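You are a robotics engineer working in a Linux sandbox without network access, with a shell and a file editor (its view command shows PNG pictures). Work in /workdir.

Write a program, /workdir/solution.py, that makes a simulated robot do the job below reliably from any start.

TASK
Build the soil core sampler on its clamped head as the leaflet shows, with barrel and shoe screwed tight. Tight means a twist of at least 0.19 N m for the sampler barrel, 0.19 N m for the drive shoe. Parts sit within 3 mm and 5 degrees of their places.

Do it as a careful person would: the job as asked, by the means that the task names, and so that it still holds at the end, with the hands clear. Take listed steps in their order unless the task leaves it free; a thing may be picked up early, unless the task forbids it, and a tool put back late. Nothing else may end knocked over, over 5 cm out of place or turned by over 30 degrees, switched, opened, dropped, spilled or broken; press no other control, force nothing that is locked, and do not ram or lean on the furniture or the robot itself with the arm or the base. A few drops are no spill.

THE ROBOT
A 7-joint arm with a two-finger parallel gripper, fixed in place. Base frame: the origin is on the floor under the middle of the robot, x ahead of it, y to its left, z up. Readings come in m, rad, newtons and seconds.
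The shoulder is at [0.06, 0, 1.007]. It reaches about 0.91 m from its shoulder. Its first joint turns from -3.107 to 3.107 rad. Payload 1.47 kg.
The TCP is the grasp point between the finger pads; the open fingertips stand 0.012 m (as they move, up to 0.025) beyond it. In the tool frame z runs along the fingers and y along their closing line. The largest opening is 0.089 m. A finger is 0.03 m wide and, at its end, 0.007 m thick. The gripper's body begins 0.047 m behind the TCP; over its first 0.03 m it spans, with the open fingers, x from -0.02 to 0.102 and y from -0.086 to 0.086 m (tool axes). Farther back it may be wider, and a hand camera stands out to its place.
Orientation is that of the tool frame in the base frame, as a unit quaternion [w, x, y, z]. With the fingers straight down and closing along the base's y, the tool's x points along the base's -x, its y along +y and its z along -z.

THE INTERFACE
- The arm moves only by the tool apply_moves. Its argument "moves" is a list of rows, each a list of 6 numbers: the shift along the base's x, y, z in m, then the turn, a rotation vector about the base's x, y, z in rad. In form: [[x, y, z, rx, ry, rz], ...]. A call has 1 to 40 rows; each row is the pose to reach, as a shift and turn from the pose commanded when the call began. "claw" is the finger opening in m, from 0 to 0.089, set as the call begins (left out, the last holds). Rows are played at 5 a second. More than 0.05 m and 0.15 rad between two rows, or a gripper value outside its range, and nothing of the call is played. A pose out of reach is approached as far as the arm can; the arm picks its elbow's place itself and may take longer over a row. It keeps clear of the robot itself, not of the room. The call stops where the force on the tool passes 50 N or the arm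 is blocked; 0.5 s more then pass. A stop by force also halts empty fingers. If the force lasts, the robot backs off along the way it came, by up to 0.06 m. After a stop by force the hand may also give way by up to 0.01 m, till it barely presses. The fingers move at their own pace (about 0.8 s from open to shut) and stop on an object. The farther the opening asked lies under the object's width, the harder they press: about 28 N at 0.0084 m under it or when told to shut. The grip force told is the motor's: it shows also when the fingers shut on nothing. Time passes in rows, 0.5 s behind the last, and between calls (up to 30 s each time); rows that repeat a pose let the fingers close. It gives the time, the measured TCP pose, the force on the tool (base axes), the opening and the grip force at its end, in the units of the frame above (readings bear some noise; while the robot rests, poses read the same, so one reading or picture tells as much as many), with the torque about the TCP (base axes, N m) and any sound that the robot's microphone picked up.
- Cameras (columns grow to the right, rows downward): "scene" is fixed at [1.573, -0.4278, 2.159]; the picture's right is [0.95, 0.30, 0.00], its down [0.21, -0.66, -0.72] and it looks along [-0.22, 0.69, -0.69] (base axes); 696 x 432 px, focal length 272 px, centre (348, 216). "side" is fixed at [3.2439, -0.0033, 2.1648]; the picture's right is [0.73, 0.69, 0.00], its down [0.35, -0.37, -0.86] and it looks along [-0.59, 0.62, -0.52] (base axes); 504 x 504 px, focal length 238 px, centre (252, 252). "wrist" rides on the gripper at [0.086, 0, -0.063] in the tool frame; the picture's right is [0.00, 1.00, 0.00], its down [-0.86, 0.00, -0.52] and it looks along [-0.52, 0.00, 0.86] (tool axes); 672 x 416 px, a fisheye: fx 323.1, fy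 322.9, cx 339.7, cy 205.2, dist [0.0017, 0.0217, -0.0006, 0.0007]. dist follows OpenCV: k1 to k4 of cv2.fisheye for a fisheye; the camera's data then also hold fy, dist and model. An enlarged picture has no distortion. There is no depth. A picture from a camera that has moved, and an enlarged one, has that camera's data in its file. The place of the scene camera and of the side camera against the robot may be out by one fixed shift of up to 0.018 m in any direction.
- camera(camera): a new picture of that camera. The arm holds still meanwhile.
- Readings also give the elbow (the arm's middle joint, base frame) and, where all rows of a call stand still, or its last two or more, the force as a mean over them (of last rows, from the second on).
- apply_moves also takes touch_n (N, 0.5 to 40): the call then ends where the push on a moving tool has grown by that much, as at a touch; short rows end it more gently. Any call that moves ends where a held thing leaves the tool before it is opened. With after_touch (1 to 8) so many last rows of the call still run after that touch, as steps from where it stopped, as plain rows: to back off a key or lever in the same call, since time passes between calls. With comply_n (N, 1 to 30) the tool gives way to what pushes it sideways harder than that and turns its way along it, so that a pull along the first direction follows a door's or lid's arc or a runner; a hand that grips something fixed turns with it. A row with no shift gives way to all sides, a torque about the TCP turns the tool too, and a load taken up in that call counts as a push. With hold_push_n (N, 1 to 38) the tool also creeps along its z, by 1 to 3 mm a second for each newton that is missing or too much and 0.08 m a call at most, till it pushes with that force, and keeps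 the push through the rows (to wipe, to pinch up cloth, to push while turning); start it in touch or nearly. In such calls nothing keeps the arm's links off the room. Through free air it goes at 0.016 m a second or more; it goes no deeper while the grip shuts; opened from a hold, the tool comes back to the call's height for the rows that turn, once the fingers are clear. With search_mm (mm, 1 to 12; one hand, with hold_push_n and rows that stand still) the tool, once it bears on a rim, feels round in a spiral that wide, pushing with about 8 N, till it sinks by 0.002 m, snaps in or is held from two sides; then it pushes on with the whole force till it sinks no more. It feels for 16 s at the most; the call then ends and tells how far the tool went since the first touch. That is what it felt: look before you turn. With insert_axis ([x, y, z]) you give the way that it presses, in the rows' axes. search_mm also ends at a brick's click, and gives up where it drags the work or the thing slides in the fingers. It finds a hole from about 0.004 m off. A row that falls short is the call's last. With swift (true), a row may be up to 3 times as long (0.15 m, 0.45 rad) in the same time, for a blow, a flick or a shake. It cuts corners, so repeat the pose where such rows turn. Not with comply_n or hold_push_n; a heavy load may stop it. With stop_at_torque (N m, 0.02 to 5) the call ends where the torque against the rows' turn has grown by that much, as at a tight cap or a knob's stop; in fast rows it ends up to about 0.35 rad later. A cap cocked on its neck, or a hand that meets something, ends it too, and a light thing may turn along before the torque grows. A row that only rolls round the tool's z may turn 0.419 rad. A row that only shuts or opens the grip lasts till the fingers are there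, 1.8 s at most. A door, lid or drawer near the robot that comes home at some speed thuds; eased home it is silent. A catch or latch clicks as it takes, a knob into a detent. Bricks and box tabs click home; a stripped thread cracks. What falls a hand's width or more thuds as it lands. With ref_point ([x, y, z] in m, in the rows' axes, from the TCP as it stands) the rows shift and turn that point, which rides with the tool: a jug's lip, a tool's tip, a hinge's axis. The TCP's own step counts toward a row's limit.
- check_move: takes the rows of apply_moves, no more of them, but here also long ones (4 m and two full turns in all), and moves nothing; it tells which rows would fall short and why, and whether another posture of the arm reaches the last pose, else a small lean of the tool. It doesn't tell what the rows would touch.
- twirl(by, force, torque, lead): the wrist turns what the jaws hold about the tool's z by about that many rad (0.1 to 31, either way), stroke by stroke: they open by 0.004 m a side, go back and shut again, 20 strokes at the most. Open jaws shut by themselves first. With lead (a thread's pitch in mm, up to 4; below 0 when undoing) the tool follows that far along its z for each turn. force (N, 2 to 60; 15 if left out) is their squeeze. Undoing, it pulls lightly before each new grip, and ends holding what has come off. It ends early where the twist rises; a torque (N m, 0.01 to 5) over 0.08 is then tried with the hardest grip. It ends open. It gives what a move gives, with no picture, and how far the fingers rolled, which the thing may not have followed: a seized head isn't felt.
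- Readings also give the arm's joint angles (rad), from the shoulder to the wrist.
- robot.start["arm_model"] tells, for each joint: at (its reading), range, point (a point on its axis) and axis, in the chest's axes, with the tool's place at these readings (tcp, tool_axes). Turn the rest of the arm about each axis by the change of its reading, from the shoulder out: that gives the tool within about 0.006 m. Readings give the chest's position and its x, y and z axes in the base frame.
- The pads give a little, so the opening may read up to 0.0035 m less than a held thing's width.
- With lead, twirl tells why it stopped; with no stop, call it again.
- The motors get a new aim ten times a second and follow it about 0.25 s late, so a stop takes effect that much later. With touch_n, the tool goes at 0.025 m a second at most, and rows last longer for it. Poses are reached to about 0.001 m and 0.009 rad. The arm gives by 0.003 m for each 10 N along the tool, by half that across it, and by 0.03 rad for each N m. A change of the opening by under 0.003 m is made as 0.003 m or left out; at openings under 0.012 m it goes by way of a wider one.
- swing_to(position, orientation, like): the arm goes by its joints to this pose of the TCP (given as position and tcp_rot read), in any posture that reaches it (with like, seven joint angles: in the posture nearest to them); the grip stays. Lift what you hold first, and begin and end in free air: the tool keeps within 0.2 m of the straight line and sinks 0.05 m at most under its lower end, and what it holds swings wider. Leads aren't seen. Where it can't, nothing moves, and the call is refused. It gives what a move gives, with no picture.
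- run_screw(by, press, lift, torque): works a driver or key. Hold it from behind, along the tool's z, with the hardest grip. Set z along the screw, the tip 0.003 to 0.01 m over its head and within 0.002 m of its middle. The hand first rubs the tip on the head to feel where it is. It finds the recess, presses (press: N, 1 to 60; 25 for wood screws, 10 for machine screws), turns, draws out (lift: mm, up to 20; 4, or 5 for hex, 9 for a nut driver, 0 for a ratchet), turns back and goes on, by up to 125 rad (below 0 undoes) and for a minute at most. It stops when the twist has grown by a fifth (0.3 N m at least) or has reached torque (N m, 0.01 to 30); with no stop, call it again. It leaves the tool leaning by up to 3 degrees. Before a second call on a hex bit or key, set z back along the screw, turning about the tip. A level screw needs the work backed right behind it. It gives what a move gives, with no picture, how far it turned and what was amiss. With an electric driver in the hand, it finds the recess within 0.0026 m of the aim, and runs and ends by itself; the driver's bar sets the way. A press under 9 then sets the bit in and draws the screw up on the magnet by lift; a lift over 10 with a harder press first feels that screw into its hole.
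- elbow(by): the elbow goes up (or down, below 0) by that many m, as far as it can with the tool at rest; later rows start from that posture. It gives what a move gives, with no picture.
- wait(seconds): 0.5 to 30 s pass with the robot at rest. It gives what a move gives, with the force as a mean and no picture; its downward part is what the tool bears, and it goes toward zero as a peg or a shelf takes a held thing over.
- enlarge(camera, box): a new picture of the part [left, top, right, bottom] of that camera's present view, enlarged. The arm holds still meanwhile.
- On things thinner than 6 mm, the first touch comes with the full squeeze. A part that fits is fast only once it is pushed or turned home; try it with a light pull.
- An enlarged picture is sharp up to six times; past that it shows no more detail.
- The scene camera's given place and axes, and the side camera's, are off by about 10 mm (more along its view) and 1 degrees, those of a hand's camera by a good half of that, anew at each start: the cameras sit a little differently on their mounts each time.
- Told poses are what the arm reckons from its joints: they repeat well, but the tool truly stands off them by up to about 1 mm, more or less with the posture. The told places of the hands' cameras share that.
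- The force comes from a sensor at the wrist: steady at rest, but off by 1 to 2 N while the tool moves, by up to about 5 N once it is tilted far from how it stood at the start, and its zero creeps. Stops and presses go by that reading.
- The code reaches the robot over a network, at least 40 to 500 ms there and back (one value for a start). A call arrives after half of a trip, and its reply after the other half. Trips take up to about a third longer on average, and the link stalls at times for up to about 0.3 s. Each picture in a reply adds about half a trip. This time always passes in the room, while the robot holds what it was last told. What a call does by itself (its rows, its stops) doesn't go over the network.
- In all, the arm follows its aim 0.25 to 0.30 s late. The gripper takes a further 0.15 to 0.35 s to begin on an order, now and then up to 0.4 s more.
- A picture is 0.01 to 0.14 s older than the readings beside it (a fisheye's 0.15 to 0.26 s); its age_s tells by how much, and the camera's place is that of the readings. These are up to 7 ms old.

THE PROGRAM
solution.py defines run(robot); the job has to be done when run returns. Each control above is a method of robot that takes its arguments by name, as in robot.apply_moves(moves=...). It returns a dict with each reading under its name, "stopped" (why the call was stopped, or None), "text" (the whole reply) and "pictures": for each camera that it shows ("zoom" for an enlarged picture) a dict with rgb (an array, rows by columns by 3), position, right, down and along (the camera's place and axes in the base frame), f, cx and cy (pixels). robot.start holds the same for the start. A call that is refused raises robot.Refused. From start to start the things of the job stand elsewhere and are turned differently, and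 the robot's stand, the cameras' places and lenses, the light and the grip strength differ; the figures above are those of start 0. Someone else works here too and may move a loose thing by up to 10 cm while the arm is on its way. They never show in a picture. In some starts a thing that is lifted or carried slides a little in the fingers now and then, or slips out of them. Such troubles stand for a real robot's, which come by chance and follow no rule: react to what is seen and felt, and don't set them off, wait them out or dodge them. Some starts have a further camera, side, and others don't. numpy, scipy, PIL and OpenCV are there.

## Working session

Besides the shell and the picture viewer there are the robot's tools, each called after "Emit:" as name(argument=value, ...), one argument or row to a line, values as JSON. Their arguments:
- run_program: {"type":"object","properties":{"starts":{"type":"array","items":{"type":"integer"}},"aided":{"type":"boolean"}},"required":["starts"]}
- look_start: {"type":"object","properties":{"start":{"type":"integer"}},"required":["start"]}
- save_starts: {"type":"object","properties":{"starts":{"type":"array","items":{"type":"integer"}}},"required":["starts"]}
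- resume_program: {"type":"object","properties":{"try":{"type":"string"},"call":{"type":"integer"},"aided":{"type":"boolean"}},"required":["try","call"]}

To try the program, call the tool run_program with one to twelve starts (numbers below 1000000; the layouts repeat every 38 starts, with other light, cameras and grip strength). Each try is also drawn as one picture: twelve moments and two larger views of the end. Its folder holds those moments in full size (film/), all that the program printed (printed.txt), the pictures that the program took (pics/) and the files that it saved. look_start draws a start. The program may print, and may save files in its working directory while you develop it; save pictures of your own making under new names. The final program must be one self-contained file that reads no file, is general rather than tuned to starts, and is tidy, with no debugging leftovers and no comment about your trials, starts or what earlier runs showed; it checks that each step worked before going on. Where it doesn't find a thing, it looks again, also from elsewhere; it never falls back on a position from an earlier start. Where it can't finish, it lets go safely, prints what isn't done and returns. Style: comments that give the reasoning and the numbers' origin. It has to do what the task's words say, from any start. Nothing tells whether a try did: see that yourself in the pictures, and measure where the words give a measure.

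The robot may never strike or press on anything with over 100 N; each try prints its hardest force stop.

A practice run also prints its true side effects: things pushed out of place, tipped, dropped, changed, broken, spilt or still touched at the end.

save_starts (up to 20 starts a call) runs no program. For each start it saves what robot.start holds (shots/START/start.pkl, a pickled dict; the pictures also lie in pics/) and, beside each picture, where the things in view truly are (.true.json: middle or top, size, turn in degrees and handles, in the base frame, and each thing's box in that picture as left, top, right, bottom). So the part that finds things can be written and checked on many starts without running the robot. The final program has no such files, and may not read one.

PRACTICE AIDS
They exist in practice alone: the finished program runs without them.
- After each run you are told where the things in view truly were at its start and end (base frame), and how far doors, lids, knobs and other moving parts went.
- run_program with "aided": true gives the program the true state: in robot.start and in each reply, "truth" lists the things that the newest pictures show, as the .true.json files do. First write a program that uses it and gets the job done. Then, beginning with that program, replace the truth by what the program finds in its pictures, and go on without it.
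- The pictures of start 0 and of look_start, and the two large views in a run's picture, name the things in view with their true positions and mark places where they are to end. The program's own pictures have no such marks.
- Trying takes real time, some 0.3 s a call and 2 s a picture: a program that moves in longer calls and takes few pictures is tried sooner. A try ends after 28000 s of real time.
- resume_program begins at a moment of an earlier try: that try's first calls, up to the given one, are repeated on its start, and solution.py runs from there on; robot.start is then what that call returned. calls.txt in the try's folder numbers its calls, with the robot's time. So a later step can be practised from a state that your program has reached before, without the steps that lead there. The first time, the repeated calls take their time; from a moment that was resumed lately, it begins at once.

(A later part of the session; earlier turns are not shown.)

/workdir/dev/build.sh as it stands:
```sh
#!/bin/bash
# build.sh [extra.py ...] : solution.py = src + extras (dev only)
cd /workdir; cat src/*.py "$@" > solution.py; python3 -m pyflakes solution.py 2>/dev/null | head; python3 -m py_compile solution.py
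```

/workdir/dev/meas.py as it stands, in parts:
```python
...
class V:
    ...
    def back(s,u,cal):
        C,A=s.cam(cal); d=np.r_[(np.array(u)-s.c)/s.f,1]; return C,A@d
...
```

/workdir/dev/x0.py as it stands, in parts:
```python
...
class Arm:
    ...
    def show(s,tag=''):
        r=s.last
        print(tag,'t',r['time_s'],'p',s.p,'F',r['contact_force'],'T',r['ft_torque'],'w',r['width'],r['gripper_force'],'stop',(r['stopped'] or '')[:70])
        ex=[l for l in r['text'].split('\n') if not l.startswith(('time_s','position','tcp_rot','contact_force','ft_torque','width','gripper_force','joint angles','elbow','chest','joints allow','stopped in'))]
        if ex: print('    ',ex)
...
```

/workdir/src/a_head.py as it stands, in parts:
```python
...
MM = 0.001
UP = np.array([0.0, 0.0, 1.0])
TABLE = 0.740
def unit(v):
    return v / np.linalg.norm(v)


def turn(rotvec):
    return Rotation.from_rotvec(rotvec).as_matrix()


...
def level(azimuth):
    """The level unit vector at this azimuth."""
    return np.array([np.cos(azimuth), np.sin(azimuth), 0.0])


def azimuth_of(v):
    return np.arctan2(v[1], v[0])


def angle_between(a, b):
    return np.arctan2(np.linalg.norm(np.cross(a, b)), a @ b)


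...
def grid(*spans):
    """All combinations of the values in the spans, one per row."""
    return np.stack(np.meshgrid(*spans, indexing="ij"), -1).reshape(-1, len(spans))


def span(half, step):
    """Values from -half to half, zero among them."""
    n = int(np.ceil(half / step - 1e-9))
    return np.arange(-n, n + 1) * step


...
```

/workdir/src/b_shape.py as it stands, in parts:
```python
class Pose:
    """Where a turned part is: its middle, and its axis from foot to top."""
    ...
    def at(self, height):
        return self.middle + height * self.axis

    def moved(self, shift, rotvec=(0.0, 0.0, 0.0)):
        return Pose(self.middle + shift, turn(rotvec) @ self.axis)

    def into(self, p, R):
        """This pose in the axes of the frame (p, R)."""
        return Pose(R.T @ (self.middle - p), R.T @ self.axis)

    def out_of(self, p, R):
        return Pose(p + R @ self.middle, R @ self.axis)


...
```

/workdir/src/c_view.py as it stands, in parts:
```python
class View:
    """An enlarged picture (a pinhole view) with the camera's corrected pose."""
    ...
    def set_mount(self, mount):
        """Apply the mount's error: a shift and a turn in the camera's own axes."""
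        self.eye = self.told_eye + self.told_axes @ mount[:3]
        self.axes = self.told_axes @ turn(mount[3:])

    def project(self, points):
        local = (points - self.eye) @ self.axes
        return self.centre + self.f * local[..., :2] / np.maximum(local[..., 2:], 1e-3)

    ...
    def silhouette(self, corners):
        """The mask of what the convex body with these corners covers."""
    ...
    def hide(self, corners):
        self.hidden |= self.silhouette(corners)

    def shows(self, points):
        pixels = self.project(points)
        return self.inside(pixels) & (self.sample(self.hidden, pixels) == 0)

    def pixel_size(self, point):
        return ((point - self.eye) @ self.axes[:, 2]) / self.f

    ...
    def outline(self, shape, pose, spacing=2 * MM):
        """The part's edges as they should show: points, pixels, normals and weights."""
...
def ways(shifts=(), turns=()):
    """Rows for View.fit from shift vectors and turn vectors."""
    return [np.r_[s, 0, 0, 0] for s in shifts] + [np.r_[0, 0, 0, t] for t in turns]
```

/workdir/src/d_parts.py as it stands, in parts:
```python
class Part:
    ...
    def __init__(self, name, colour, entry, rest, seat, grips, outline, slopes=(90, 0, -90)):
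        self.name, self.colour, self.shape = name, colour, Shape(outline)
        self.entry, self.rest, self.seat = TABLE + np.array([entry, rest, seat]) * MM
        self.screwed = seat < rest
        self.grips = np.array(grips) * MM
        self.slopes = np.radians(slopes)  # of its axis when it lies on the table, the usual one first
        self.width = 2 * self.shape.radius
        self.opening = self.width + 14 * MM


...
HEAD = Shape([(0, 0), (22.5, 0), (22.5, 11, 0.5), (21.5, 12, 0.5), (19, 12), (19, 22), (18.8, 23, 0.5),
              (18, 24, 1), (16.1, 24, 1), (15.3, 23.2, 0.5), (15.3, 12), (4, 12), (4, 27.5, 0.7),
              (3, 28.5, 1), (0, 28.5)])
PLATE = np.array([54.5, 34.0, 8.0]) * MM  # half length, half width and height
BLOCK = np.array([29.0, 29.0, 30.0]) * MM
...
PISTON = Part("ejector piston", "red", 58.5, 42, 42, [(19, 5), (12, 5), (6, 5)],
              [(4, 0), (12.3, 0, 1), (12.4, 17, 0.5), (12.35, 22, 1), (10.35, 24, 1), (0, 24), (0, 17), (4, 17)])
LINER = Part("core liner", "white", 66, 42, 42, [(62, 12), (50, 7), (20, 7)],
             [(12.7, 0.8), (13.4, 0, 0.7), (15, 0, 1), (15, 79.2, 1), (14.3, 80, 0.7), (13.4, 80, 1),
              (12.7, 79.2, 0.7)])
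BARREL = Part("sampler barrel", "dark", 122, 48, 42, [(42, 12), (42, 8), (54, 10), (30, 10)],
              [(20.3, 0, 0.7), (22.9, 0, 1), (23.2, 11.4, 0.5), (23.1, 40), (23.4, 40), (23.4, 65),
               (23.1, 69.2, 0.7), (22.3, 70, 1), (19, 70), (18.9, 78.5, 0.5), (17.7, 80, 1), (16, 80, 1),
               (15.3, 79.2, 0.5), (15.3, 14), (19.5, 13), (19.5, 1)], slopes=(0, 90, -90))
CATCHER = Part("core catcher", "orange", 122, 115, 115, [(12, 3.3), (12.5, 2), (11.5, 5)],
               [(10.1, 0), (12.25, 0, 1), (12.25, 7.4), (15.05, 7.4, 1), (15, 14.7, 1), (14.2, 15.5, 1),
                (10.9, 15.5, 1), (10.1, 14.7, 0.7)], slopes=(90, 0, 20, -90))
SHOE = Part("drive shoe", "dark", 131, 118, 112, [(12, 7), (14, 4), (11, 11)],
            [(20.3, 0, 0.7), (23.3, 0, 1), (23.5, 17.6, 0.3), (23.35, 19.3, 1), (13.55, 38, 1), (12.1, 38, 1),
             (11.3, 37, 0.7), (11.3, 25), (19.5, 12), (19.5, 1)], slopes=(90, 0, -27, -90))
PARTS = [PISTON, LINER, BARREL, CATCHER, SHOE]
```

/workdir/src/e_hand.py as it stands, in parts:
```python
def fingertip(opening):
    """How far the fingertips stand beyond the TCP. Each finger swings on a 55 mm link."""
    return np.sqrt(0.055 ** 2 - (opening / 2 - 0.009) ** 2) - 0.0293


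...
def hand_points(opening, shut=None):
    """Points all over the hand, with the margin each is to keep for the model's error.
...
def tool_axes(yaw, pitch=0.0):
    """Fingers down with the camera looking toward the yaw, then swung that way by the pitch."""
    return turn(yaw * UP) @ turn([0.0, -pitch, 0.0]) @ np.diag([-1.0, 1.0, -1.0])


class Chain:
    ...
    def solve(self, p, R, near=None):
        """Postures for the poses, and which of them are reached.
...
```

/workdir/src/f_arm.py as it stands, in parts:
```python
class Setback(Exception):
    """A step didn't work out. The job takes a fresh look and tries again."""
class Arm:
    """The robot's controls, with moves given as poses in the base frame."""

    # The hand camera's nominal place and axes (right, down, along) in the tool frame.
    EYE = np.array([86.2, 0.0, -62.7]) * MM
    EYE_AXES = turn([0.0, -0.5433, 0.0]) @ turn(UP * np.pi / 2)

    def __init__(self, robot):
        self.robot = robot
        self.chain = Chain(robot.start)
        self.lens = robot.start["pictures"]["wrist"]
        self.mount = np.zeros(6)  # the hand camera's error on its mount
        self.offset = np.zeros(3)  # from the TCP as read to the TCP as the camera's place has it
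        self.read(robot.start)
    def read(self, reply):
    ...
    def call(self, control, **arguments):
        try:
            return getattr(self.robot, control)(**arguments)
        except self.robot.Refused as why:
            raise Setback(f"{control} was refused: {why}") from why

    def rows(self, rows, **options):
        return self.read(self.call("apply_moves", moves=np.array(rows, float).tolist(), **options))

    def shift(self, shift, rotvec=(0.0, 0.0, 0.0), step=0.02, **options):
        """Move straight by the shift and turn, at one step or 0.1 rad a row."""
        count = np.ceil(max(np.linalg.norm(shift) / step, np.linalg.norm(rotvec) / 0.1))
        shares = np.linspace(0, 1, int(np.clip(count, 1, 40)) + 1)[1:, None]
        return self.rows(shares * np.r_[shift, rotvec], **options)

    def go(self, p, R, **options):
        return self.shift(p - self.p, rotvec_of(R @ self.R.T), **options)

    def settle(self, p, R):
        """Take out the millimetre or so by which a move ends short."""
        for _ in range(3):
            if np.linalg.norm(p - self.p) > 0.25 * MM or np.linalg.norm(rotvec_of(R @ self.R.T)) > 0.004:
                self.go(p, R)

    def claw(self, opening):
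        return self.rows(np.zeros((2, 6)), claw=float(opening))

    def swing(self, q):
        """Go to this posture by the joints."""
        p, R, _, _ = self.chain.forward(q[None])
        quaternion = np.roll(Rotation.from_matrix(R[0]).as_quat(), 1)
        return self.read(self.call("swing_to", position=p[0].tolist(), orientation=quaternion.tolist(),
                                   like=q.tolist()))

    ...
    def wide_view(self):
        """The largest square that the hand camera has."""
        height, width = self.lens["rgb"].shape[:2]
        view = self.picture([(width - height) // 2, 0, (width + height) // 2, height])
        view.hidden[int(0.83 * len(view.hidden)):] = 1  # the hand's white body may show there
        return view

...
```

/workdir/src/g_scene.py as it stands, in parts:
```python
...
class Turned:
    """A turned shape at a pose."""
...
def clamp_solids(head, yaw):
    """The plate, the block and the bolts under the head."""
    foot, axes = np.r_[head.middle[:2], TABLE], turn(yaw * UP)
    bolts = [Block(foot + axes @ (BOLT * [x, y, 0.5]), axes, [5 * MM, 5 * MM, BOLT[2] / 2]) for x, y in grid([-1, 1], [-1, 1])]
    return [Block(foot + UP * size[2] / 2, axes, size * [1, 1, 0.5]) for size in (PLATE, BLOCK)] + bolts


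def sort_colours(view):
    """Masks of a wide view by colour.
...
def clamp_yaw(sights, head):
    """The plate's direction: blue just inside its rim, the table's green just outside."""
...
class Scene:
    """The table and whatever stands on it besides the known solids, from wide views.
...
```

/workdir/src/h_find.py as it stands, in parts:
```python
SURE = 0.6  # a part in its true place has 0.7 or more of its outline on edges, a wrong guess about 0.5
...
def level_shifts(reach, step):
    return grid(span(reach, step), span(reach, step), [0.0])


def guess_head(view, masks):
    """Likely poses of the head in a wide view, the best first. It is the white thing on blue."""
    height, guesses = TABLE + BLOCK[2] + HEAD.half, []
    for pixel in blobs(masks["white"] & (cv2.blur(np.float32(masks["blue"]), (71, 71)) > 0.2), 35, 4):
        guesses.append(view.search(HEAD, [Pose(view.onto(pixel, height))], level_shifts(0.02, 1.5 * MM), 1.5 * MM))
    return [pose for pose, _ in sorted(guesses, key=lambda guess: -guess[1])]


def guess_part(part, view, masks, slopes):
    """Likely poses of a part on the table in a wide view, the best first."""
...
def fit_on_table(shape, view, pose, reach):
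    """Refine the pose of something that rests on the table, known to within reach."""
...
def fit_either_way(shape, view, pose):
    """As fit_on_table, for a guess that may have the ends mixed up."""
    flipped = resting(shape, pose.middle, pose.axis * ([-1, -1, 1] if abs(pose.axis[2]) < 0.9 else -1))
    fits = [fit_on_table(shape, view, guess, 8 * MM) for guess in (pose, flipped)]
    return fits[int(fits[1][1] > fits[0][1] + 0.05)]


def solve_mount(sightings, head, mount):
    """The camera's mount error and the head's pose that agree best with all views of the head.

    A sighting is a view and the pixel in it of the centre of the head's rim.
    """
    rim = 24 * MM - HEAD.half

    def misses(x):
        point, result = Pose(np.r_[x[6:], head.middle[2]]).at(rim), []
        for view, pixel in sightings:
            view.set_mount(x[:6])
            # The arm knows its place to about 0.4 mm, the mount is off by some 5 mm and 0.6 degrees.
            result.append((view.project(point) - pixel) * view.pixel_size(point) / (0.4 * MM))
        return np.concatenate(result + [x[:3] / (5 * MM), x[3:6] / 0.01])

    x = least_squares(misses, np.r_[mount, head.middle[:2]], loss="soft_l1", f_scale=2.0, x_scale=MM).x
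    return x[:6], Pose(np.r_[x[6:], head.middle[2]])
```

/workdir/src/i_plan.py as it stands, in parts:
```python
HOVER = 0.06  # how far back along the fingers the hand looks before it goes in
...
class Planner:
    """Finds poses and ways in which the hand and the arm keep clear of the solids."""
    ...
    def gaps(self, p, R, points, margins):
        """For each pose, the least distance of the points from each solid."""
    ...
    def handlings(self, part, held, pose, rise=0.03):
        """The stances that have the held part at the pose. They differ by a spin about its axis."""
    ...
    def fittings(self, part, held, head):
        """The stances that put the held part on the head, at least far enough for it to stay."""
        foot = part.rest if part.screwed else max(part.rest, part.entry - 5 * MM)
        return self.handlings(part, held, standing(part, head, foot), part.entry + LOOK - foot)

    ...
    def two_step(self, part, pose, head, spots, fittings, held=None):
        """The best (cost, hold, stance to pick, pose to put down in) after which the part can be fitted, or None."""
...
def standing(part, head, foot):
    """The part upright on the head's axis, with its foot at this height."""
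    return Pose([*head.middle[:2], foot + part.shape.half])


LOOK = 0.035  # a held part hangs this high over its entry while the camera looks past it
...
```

```bash
cd /workdir; cat > src/j_bench.py <<'E'
class Bench:
    """What is known of the workplace, the looks that keep it up to date, and safe ways through it."""

    def __init__(self, arm):
        self.arm = arm
        self.head = self.scene = None
        self.clamp = []
        self.loose = {}  # parts on the table and their poses
        self.fitted = {}  # parts on the head and their poses
        self.carried = None  # the part in the hand
        self.held = None  # its pose in the tool frame

    def bodies(self, without=None):
        """The head and the parts that are at rest."""
        poses = {**self.loose, **self.fitted}
        return [Turned(HEAD, self.head)] + [Turned(p.shape, pose) for p, pose in poses.items() if p is not without]

    def planner(self, without=None):
        return Planner(self.arm.chain, self.scene.solids + self.clamp + self.bodies(without))

    def in_hand(self):
        return self.held.out_of(self.arm.p, self.arm.R)

    def check_grip(self):
        """Fingers that lose their part close further."""
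        if self.carried and abs(self.arm.width - self.carried.width) > 4 * MM:
            self.carried = None
            raise Setback("it has left the fingers")

    def travel(self, goal):
        """Swing to the posture by a way that is clear, for the carried part too."""
        arm, planner = self.arm, self.planner()
        points, margins = hand_points(round(arm.width, 3))
        if self.carried:
            corners = Turned(self.carried.shape, self.held).corners()
            points, margins = np.vstack([points, corners]), np.r_[margins, np.zeros(len(corners))]
        for _ in range(4):
            if planner.gaps(arm.p[None], arm.R[None], points, margins).min() < 3 * MM:
                arm.shift(0.02 * UP)
        route = planner.route(arm.q, goal, (points, margins))
        if route is None:
            raise Setback("no way there is clear")
        for q in route:
            arm.swing(q)
            self.check_grip()
            if arm.stopped:
                raise Setback(f"the arm was stopped: {arm.stopped}")

    def travel_to(self, p, R, near=None):
        q, reached = self.arm.chain.solve(p[None], R[None], None if near is None else near[None])
        if not reached[0]:
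            raise Setback("that is out of reach")
        self.travel(q[0])

    def station(self, azimuth, radius):
        """The posture in which the camera looks straight down from 0.41 m, above both leaflets."""
        R = tool_axes(azimuth + np.pi, Arm.EYE_TILT)
        eye = np.r_[self.arm.chain.shoulder[:2], TABLE + 0.41] + min(radius, 0.74) * level(azimuth)
        return self.arm.chain.solve((eye - R @ Arm.EYE)[None], R[None])[0][0]

    def stations(self):
        """Places to look from: three round the head, then others for what those miss."""
        out = (self.head.middle - self.arm.chain.shoulder)[:2]
        offsets = [(0.3, -0.04), (-0.3, -0.04), (0.0, 0.08), (0.55, -0.12), (0.0, -0.18), (-0.55, -0.12), (-0.5, 0.1)]
        return [self.station(azimuth_of(out) + aside, np.linalg.norm(out) + farther) for aside, farther in offsets]

    def close_view(self, shape, pose, spare=0.008):
        """An enlarged view of the shape that knows what may stand in its way."""
        view = self.arm.close_view(pose.middle, np.hypot(shape.radius, shape.half) + spare)
        others = self.clamp[:2] + [body for body in self.bodies() if body.shape is not shape]
        if self.carried and self.carried.shape is not shape:
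            others.append(Turned(self.carried.shape, self.in_hand()))
        view.covers = [other for other in others if other.gap(pose.middle) < 0.09]
        return view

    def find_head(self):
        """Look over the table from where the hand is, then to both sides, until the head shows."""
        arm = self.arm
        start = azimuth_of(arm.p - arm.chain.shoulder)
        arm.shift(UP * max(0.0, TABLE + 0.40 - arm.p[2]), step=0.03, claw=0.089)
        for radius, aside in grid([0.6, 0.45], [0.0, 0.55, -0.55, 1.1, -1.1]):
            try:
                arm.swing(self.station(start + aside, radius))
                view = arm.wide_view()
                masks = sort_colours(view)
            except Setback:
                continue
            for guess in guess_head(view, masks)[:2]:
                sighting = sight_head(arm.close_view(guess.middle, 0.04), guess, 6 * MM)
                if sighting:
                    arm.mount, self.head = solve_mount([sighting], guess, arm.mount)
                    return sighting
        raise Setback("the clamped head is nowhere to be seen")

    def calibrate(self, sighting):
        """Find the camera's true place on the hand from views of the head.

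        Turning the hand tells the camera's offset from the head's, and views from
        near and far, left and right, tell its tilt from its shift.
        """
        arm, sightings, sights = self.arm, [sighting], []
        for q in self.stations()[:3]:
            arm.swing(q)
            view = arm.wide_view()
            sights.append((view, sort_colours(view)))
        self.scene = Scene(sights, self.head.middle, [])
        yaw = azimuth_of(arm.chain.shoulder - self.head.middle)
        # (Turn of the hand, the head's place in the tool frame.) The fingertips stay above the liner's top.
        for twist, place in [(0.0, (0, 0, 140)), (0.0, (40, 70, 95)), (0.0, (40, -70, 95)), (0.0, (-45, 0, 85)),
                             (2.1, (0, 0, 85)), (-2.1, (0, 0, 85))]:
            R = tool_axes(yaw + twist)
            try:
                self.travel_to(self.head.middle - R @ place * MM, R)
            except Setback:
                continue
            arm.rows(np.zeros((1, 6)))  # to let the hand come to rest
            reach = 16 * MM if len(sightings) < 3 else 8 * MM
            sighting = sight_head(arm.close_view(self.head.middle, 0.028 + reach), self.head, reach)
            if sighting:
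                sightings.append(sighting)
                arm.mount, self.head = solve_mount(sightings, self.head, arm.mount)
        if len(sightings) < 5:
            raise Setback("the head shows too poorly to check the camera by")

    def spot(self, part, view, masks, slopes):
        """The pose of a part that shows in this wide view, checked in an enlarged one, or None."""
        for guess in guess_part(part, view, masks, slopes)[:3]:
            pose, support = fit_either_way(part.shape, self.close_view(part.shape, guess, 0.012), guess)
            if support > SURE:
                return pose
        return None

    def survey(self, wanted):
        """Look at the whole table afresh. Any loose part may have been moved since the last time."""
        before, self.loose, sights = self.loose, {}, []
        # The big parts first, so that a small one isn't seen into them.
        missing = [part for part in (BARREL, SHOE, LINER, PISTON, CATCHER) if part not in self.fitted]
        stations = self.stations()
        # What isn't found lying as usual from the first three is looked for in every way and from everywhere.
        for i, q in enumerate(stations[:3] + stations[2::-1] + stations[3:]):
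            if i >= 3 and wanted not in missing:
                break
            self.loose, known = {**before, **self.loose}, self.loose
            try:
                self.travel(q)
            finally:
                self.loose = known
            view = self.arm.wide_view()
            masks = sort_colours(view)
            sights.append((view, masks))
            for part in list(missing):
                for body in self.bodies():
                    view.hide(body.corners(MM))
                if part in before and is_still_there(part, view, masks, before[part]):
                    self.loose[part] = before[part]
                elif pose := self.spot(part, view, masks, part.slopes[:1] if i < 3 else part.slopes):
                    self.loose[part] = pose
                if part in self.loose:
                    missing.remove(part)
        if not self.clamp:
            self.clamp = clamp_solids(self.head, clamp_yaw(sights, self.head))
        # A part that wasn't recognised is among the scene's things of unknown form.
        self.scene = Scene(sights, self.head.middle, self.clamp + self.bodies())

    def look_on_table(self, part):
        """Measure a loose part from close by."""
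        guess = self.loose[part]
        pose, support = fit_on_table(part.shape, self.close_view(part.shape, guess), guess, 4 * MM)
        if support < SURE:
            raise Setback("it isn't where it was")
        self.loose[part] = pose
        return pose

    def look_in_hand(self):
        """Measure how the carried part sits in the fingers. It can slide and swivel between their pads."""
        self.check_grip()
        shape, arm = self.carried.shape, self.arm
        view = self.close_view(shape, self.in_hand(), 0.012)
        guess, (x, y, z) = self.in_hand(), arm.R.T
        free = ways([MM * x, 0.3 * MM * y, MM * z], [0.005 * x, 0.03 * y, 0.005 * z])
        pose, support = view.fit(shape, guess, free)
        if support < 0.8:
            shifts = grid(span(0.012, MM), [0.0], span(0.016, MM)) @ arm.R.T
            guess, _ = view.search(shape, [guess.moved(0.0, a * y) for a in span(0.6, 0.06)], shifts, MM)
            pose, support = max((pose, support), view.fit(shape, guess, free), key=lambda fit: fit[1])
        if support < 0.5:
            raise Setback("it can't be made out in the fingers")
        self.held = pose.into(arm.p, arm.R)

    def look_at_stack(self):
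        """Measure the axis again in the arm's present posture, which shifts it by up to a millimetre."""
        top = self.bodies()[-1] if self.fitted else self.bodies()[0]
        view = self.close_view(top.shape, top.pose, 0.004)
        pose, support = view.fit(top.shape, top.pose, ways(np.diag([1.0, 1.0, 0.1]) * MM), 1.5 * MM)
        return pose if support > SURE else top.pose

    def look_on_head(self, part):
        """Measure a part on the head's axis, anywhere from its seat to its entry. Returns its pose or None."""
        guess = standing(part, self.head, part.rest)
        view = self.close_view(part.shape, guess.moved(0.004 * UP))
        free = ways(np.diag([0.4, 0.4, 2.0]) * MM, 0.02 * np.eye(3)[:2])
        heights = np.arange(part.seat - part.rest - MM, part.entry - part.rest + 3 * MM, 0.7 * MM)
        shifts = grid(span(0.7 * MM, 0.7 * MM), span(0.7 * MM, 0.7 * MM), heights)
        pose, support = view.fit(part.shape, view.search(part.shape, [guess], shifts, 0.7 * MM)[0], free)
        return pose if support > SURE else None


E
cat > src/k_job.py <<'E'
TWIST = 0.30  # N m: half as much again as the 0.19 asked for
PUSH = 10.0  # N: a third of what makes a part slide in the grip


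class Job:
    """The handling of the parts."""

    def __init__(self, robot):
        self.arm = Arm(robot)
        self.bench = Bench(self.arm)

    def pose_for(self, held, pose):
        """The tool's pose, turned least from the present one, that has the held part at the pose."""
        axis = self.arm.R @ held.axis
        R = turn(unit(np.cross(axis, pose.axis) + 1e-12) * angle_between(axis, pose.axis)) @ self.arm.R
        return pose.middle - R @ held.middle, R

    def reach_for(self, stance):
        """Go to hover behind the stance, then look before moving in."""
        self.bench.travel_to(stance.p - HOVER * stance.R[:, 2], stance.R, stance.q)

    def move_in(self, p, R):
        """Slide the open fingers round a part, stopping if they touch anything."""
        arm = self.arm
        arm.go(p - 0.8 * HOVER * R[:, 2], R)
        arm.go(p, R, step=5 * MM, touch_n=4.0)
        if arm.stopped:
            raise Setback("the fingers met something")
        arm.settle(p, R)

    def back_out(self):
        self.arm.shift(-HOVER * self.arm.R[:, 2], step=0.012)

    def pick(self, part, held, stance):
        arm, bench = self.arm, self.bench
        arm.claw(part.opening)
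        self.reach_for(stance)
        self.move_in(*self.pose_for(held, bench.look_on_table(part)))
        pose = bench.look_on_table(part)
        p, R = self.pose_for(held, pose)
        if np.linalg.norm(p - arm.p) > 0.7 * MM:
            arm.settle(p, R)
        arm.claw(part.width - 0.01)
        # The pads centre the part between them and set it square.
        held = bench.loose.pop(part).into(arm.p, arm.R)
        bench.carried, bench.held = part, Pose(held.middle * [1, 0, 1], held.axis * [1, 0, 1])
        bench.check_grip()
        arm.shift(0.03 * UP, step=0.008)
        bench.look_in_hand()

    def carry(self, stances, rise):
        """Bring the part to hang over the first of the stances that the arm gets to."""
        arm, trouble = self.arm, Setback("there is no room to set it down")
        for stance in sorted(stances, key=lambda s: s.cost + 0.05 * np.abs(s.q - arm.q).sum())[:4]:
            try:
                return self.bench.travel_to(stance.p + rise * UP, stance.R, stance.q)
            except Setback as why:
                trouble = why
                if not self.bench.carried or arm.stopped:
                    break
        raise trouble

    def line_up(self, pose):
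        """Bring the carried part to the pose, looking again until it has kept still in the fingers."""
        arm, bench = self.arm, self.bench
        for _ in range(4):
            p, R = self.pose_for(bench.held, pose)
            arm.go(p, R, step=0.01)
            arm.settle(p, R)
            bench.look_in_hand()
            now = bench.in_hand()
            if np.linalg.norm(now.middle - pose.middle) < 0.5 * MM and angle_between(now.axis, pose.axis) < 0.015:
                return

    def let_go(self):
        """Open the fingers and draw them back. The arm first gives up its push, 0.3 mm for each newton."""
        arm, bench = self.arm, self.bench
        if arm.force[2] > 4:
            arm.shift(UP * 0.3 * MM * (arm.force[2] - 2))
        part, pose, bench.carried = bench.carried, bench.in_hand(), None
        arm.claw(part.opening)
        self.back_out()
        return pose

    def put_down(self, pose):
        arm, bench, part = self.arm, self.bench, self.bench.carried
        self.carry(bench.planner().handlings(part, bench.held, pose), 0.03)
        bench.look_in_hand()
        arm.go(*self.pose_for(bench.held, pose.moved(8 * MM * UP)), step=0.01)
        arm.shift(-0.012 * UP, step=MM, touch_n=2.5)
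        bench.check_grip()
        bench.loose[part] = self.let_go()

    def put_on(self):
        """Set the carried part on the head, or on what is built on it, and push it down."""
        arm, bench, part = self.arm, self.bench, self.bench.carried
        stances = bench.planner().fittings(part, bench.held, bench.head)
        self.carry(stances, part.entry + LOOK - part.stays)
        bench.look_in_hand()
        axis = bench.look_at_stack()
        self.line_up(standing(part, axis, part.entry + 4 * MM))

        def foot():
            return bench.in_hand().at(-part.shape.half)[2]

        for search in ({}, {}, {"search_mm": 3.0}, {"search_mm": 5.0}):
            if not search:
                arm.shift(UP * (part.rest - MM - foot()), step=2 * MM, touch_n=4.0)
                bench.check_grip()
            arm.rows(np.zeros((8, 6)), hold_push_n=PUSH, insert_axis=[0.0, 0.0, -1.0], **search)
            bench.check_grip()
            if foot() < part.stays + 2 * MM:
                bench.fitted[part] = self.let_go()
                return
        arm.shift(UP * (part.entry + LOOK - foot()), step=0.01)
        raise Setback("it doesn't go on")

    def bring(self, part):
        """Take the part to the head, or to a better place on the table if it can't be fitted from where it is."""
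        bench, fittings = self.bench, {}
        planner, pose = bench.planner(part), bench.loose[part]
        direct = planner.direct(part, pose, bench.head, fittings)
        # Plain cases cost up to 3. Above 5 the fingers pass within a millimetre or two of something.
        if not direct or direct[0] > 5:
            detour = planner.two_step(part, pose, bench.head, bench.scene.spots, fittings)
            if detour and (not direct or detour[0] + 1 < direct[0]):
                self.pick(part, *detour[1:3])
                return self.put_down(detour[3])
        if not direct:
            raise Setback("the fingers can't get at it")
        self.pick(part, *direct[1:])
        self.put_on()

    def stance_above(self, p, opening, part):
        """A stance with the fingers straight down at this place."""
        R = np.array([tool_axes(yaw) for yaw in np.arange(12) * np.pi / 6])
        stances = self.bench.planner(part).stances(np.tile(p, (12, 1)), R, hand_points(opening), room=0.0)
        if not stances:
            raise Setback("there is no room above it")
        return stances[0]

    def press_home(self, part):
        """Push on the part's top with the fingertips, which stand just inside its rim."""
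        arm, pose = self.arm, self.bench.fitted[part]
        opening = max(part.width - 0.012, 0.014)
        stance = self.stance_above(pose.at(part.shape.half) + (fingertip(opening) + 4 * MM) * UP, opening, part)
        self.reach_for(stance)
        arm.go(stance.p, stance.R, step=0.012, claw=opening)
        arm.settle(stance.p, stance.R)
        arm.shift(-0.012 * UP, step=2 * MM, touch_n=4.0)
        arm.rows(np.zeros((12, 6)), hold_push_n=25.0)
        self.back_out()
        arm.claw(part.opening)

    def screw(self, part):
        """Turn the part down from above. True if it ended against the full twist."""
        arm, pose = self.arm, self.bench.fitted[part]
        height, depth = part.grips[0] if part is SHOE else (0.06, 0.012)
        p = pose.at(height - part.shape.half) + (fingertip(part.width) - depth) * UP
        stance = self.stance_above(p, part.opening + 0.01, part)
        self.reach_for(stance)
        p[:2] = self.bench.look_at_stack().middle[:2]
        self.move_in(p, stance.R)
        # The threads have a pitch of 2 mm and take three turns.
        for _ in range(6):
            arm.read(arm.call("twirl", by=2 * np.pi, force=15.0, torque=TWIST, lead=2.0))
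            if arm.stopped:
                break
            arm.settle(np.r_[p[:2], arm.p[2]], stance.R)
        tight = "torque" in (arm.stopped or "")
        self.back_out()
        return tight

    def drive_home(self, part):
        """Bring a part that is on the head to its seat, and see that it is there."""
        bench, tight = self.bench, not part.screwed
        for _ in range(4):
            pose = bench.look_on_head(part)
            if pose is None:
                del bench.fitted[part]
                raise Setback("it isn't on the head")
            bench.fitted[part] = pose
            if tight and pose.at(-part.shape.half)[2] < part.seat + 1.3 * MM and angle_between(pose.axis, UP) < 0.05:
                bench.fitted[part] = standing(part, pose, part.seat)
                return
            if part.screwed:
                tight = self.screw(part)
            else:
                self.press_home(part)
        raise Setback("it doesn't reach its seat")

    def make_safe(self):
        """After a setback: put down what is still in the hand, and get the fingers clear."""
        arm, bench = self.arm, self.bench
        if bench.carried:
            part = bench.carried
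            try:
                plan = bench.planner().two_step(part, None, bench.head, bench.scene.spots, {}, bench.held)
                if plan:
                    return self.put_down(plan[3])
            except Setback as why:
                print(f"{part.name}: {why}")
        if bench.carried:
            arm.shift(UP * (TABLE - arm.p[2]), step=5 * MM, touch_n=4.0)
            bench.loose[part] = self.let_go()
        else:
            self.back_out()

    def fit(self, part):
        bench = self.bench
        for _ in range(10):
            try:
                if part not in bench.fitted:
                    bench.survey(part)
                    if part in bench.loose:
                        self.bring(part)
                    else:
                        # It may have fallen into its place, or be hidden by what stands there.
                        bench.fitted[part] = standing(part, bench.head, part.rest)
                        self.reach_for(self.stance_above(bench.head.middle + (part.entry - TABLE) * UP, part.opening, part))
                if part in bench.fitted:
                    self.drive_home(part)
                    return True
            except Setback as why:
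                print(f"{part.name}: {why}")
                self.make_safe()
        return False


def run(robot):
    job, left = Job(robot), list(PARTS)
    try:
        job.bench.calibrate(job.bench.find_head())
        while left and job.fit(left[0]):
            print(f"{left.pop(0).name}: in place")
        job.bench.travel(job.bench.stations()[0])
    except Setback as why:
        print(f"Stopped: {why}")
    if left:
        print("Not done:", ", ".join(part.name for part in left))
E
python3 - <<'E'
s=open('src/h_find.py').read()
s=s.replace('''def solve_mount(''','''def is_still_there(part, view, masks, pose):
    """Whether a wide view shows the part at this pose."""
    corners = Turned(part.shape, pose).corners()
    if view.shows(corners).mean() < 0.8 or masks[part.colour][view.silhouette(corners) > 0].mean() < 0.15:
        return False
    return view.search(part.shape, [pose], level_shifts(1.5 * MM, 0.5 * MM), MM)[1] > 0.55


def sight_head(view, guess, reach):
    """The view with the pixel of the centre of the head's rim, or None if the head isn't in it."""
    step = max(0.8 * MM, reach / 14)
    pose, _ = view.search(HEAD, [guess], level_shifts(reach, step), step)
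    pose, _ = view.fit(HEAD, pose, ways(np.eye(3) * reach / 2), 1.5 * MM)
    pose, support = view.fit(HEAD, pose, ways(np.eye(3) * 3 * MM))
    return (view, view.project(pose.at(RIM))) if support > SURE else None


def solve_mount(''')
s=s.replace('''    rim = 24 * MM - HEAD.half

    def misses''','''    def misses''').replace(".at(rim)",".at(RIM)")
open('src/h_find.py','w').write(s)
s=open('src/d_parts.py').read()
s=s.replace("PLATE = np","RIM = 24 * MM - HEAD.half\nPLATE = np")
s=s.replace("""        self.grips =""","""        # A pushed part that has gone on by 5 mm stays when let go, and can be pressed home after.
        self.stays = self.rest if self.screwed else max(self.rest, self.entry - 5 * MM)
        self.grips =""")
open('src/d_parts.py','w').write(s)
s=open('src/i_plan.py').read()
s=s.replace("""        foot = part.rest if part.screwed else max(part.rest, part.entry - 5 * MM)
        return self.handlings(part, held, standing(part, head, foot), part.entry + LOOK - foot)""","""        return self.handlings(part, held, standing(part, head, part.stays), part.entry + LOOK - part.stays)""")
open('src/i_plan.py','w').write(s)
s=open('src/f_arm.py').read()
s=s.replace("""    EYE_AXES = turn([0.0, -0.5433, 0.0])""","""    EYE_TILT = -0.5433
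    EYE_AXES = turn([0.0, EYE_TILT, 0.0])""")
open('src/f_arm.py','w').write(s)
E
cat > dev/hooks.py <<'E'


# ---------------- development hooks (never part of the final file) ----------------
import pickle as _pk, time as _tm, sys as _sys, traceback as _tb
np.set_printoptions(precision=4, suppress=True, linewidth=220)
_L = open("log.txt", "w"); _S = {"t": 0, "truth": {}, "n": 0, "calls": 0, "fits": []}
def _log(*a):
    _L.write(f"[{_S['calls']:3d} {_S['t']:6.1f}] " + " ".join(str(x) for x in a) + "\n"); _L.flush()
_print = print
def print(*a): _print(f"[{_S['calls']}]", *a); _log("PRINT", *a)
def _who(k=2):
    f = _sys._getframe(k); out = []
    while f and len(out) < 3:
        n = f.f_code.co_name
        if n not in ("rows", "shift", "go", "call", "w", "picture", "close_view", "<listcomp>", "_call"): out.append(n)
        f = f.f_back
    return "<".join(out)
_call0 = Arm.call
def _call(self, control, **k):
    _S["calls"] += 1
    try: r = _call0(self, control, **k)
    except Setback as e:
        _log("REFUSED", control, _who(), e); raise
    _S["t"] = r.get("time_s", _S["t"])
    for t in r.get("truth") or []: _S["truth"][t["name"]] = t
    _S["now"] = {t["name"]: t for t in r.get("truth") or []}
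    if control != "enlarge":
        o = {a: b for a, b in k.items() if a not in ("moves", "position", "orientation", "like")}
        if "moves" in k: o = dict(n=len(k["moves"]), d=(np.array(k["moves"][-1]) * 1e3).round(1).tolist(), **o)
        ex = [l for l in r["text"].split("\n") if not l.startswith(("time_s", "position", "tcp_rot", "contact_force", "ft_torque", "width", "gripper_force", "joint angles", "elbow", "chest", "joints allow", "mean force", "truth"))]
        _log(control[:5], _who(), o, "p", r["position"], "F", r["contact_force"], "T", r["ft_torque"], "w", r["width"], *(["q", r["joint angles"]] if control == "swing_to" else []), *(ex or []))
    return r
Arm.call = _call
_pic0 = Arm.picture
def _pic(self, box):
    v = _pic0(self, box); _S["n"] += 1; v.n = _S["n"]; v.truth = _S["now"]; v.tool = (self.p.copy(), self.R.copy(), self.width); v.mount = self.mount.copy()
    return v
Arm.picture = _pic
_fit0 = View.fit
def _name(shape): return next((p.name for p in PARTS if p.shape is shape), "head")
def _fit(self, shape, pose, free, reach=1.0 * MM):
    r, s = _fit0(self, shape, pose, free, reach)
    t = getattr(self, "truth", {}).get(_name(shape))
    err = "" if t is None else f"true-err {((r.middle - t['centre']) * 1e3).round(1)} tilt {t['tilt']}"
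    _log("fit", f"pic{getattr(self, 'n', 0)}", _who(), _name(shape), "sup %.2f" % s, r.middle, r.axis.round(3), "moved", ((r.middle - pose.middle) * 1e3).round(1), "n", len(self.outline(shape, r)[0]), err)
    _S["fits"].append(dict(n=getattr(self, "n", 0), who=_who(), name=_name(shape), middle=r.middle, axis=r.axis, guess=(pose.middle, pose.axis), support=s, truth=t, tool=getattr(self, "tool", None),
        eye=self.eye, axes=self.axes, f=self.f, centre=self.centre, pixels=self.outline(shape, r)[1], free=np.array(free), covers=[(_name(c.shape), c.pose.middle, c.pose.axis) for c in self.covers if hasattr(c, "shape")]))
    return r, s
View.fit = _fit
_sm0 = solve_mount
def solve_mount(sightings, head, mount):
    m, h = _sm0(sightings, head, mount); res = []
    for v, px in sightings:
        v.set_mount(m); res.append(float(np.linalg.norm(v.project(h.at(RIM)) - px) * v.pixel_size(h.middle) * 1e3))
    _log("mount", (m * 1e3).round(1), "head", h.middle, "res", np.round(res, 2)); return m, h
def _wrap(cls, name, show):
    f0 = getattr(cls, name)
    def w(self, *a, **k):
        t0 = _tm.process_time(); r = f0(self, *a, **k); _log(name, show(self, a, r), "cpu %.1f" % (_tm.process_time() - t0)); return r
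    setattr(cls, name, w)
def _sl(h): return f"slant {np.degrees(np.arctan2(-h.axis[0], -h.axis[2])):.1f} mid {(h.middle * 1e3).round(1)}"
_wrap(Planner, "direct", lambda s, a, r: a[0].name + (f" cost {r[0]:.1f} {_sl(r[1])} q {r[2].q.round(2)}" if r else " none"))
_wrap(Planner, "two_step", lambda s, a, r: a[0].name + (f" cost {r[0]:.1f} {_sl(r[1])} to {r[3].middle} {r[3].axis}" if r else " none"))
_wrap(Bench, "look_in_hand", lambda s, a, r: _sl(s.held))
_wrap(Bench, "survey", lambda s, a, r: {p.name.split()[1]: x.middle.round(3).tolist() for p, x in s.loose.items()})
_run0 = run
def run(robot):
    try: _run0(robot)
    except Exception: _print(_tb.format_exc()[-900:]); _log(_tb.format_exc())
    finally:
        _pk.dump(_S["fits"], open("fits.pkl", "wb")); _print(f"t={_S['t']} calls={_S['calls']} pics={_S['n']} cpu={_tm.process_time():.0f}")
E
dev/build.sh dev/hooks.py; wc -l src/*.py
```

```text
   72 src/a_head.py
   92 src/b_shape.py
  148 src/c_view.py
   49 src/d_parts.py
  106 src/e_hand.py
   93 src/f_arm.py
  152 src/g_scene.py
  107 src/h_find.py
  159 src/i_plan.py
  207 src/j_bench.py
  240 src/k_job.py
 1425 total
```

Emit:
run_program(
  starts=[52],
  aided=true,
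)

```text
start 52: the program ran to its end; ended at 1270 s after 600 calls; force stops 0; side effects: none; picture: runs/015_start52/film.png
truly, at the start (base frame, m): ejector piston middle [0.546, 0.33, 0.752], turned -129.0 degrees; core liner middle [0.637, 0.284, 0.78], turned -21.0 degrees; core catcher middle [0.688, 0.113, 0.748], turned -104.0 degrees; sampler barrel middle [0.614, 0.064, 0.763], turned -128.0 degrees; drive shoe middle [0.694, 0.215, 0.759], turned -59.0 degrees; leaflet middle [0.799, 0.35, 0.873], turned -49.0 degrees
truly, at the end (base frame, m): ejector piston middle [0.59, 0.159, 0.794], turned 169.0 degrees; core liner middle [0.59, 0.159, 0.822], turned -21.0 degrees; core catcher middle [0.688, 0.113, 0.748], turned -104.0 degrees; sampler barrel middle [0.59, 0.159, 0.822], turned 105.0 degrees; drive shoe middle [0.694, 0.215, 0.759], turned -59.0 degrees; leaflet middle [0.799, 0.35, 0.873], turned -49.0 degrees
[54] ejector piston: it isn't where it was
[112] ejector piston: in place
[153] core liner: in place
[166] sampler barrel: it isn't where it was
[274] sampler barrel: it doesn't reach its seat
[315] sampler barrel: it doesn't reach its seat
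[353] sampler barrel: it doesn't reach its seat
[394] sampler barrel: it doesn't reach its seat
[435] sampler barrel: it doesn't reach its seat
[476] sampler barrel: it doesn't reach its seat
[515] sampler barrel: it doesn't reach its seat
[556] sampler barrel: it doesn't reach its seat
[597] sampler barrel: it doesn't reach its seat
[600] Not done: sampler barrel, core catcher, drive shoe
t=1269.4 calls=600 pics=136 cpu=47
```

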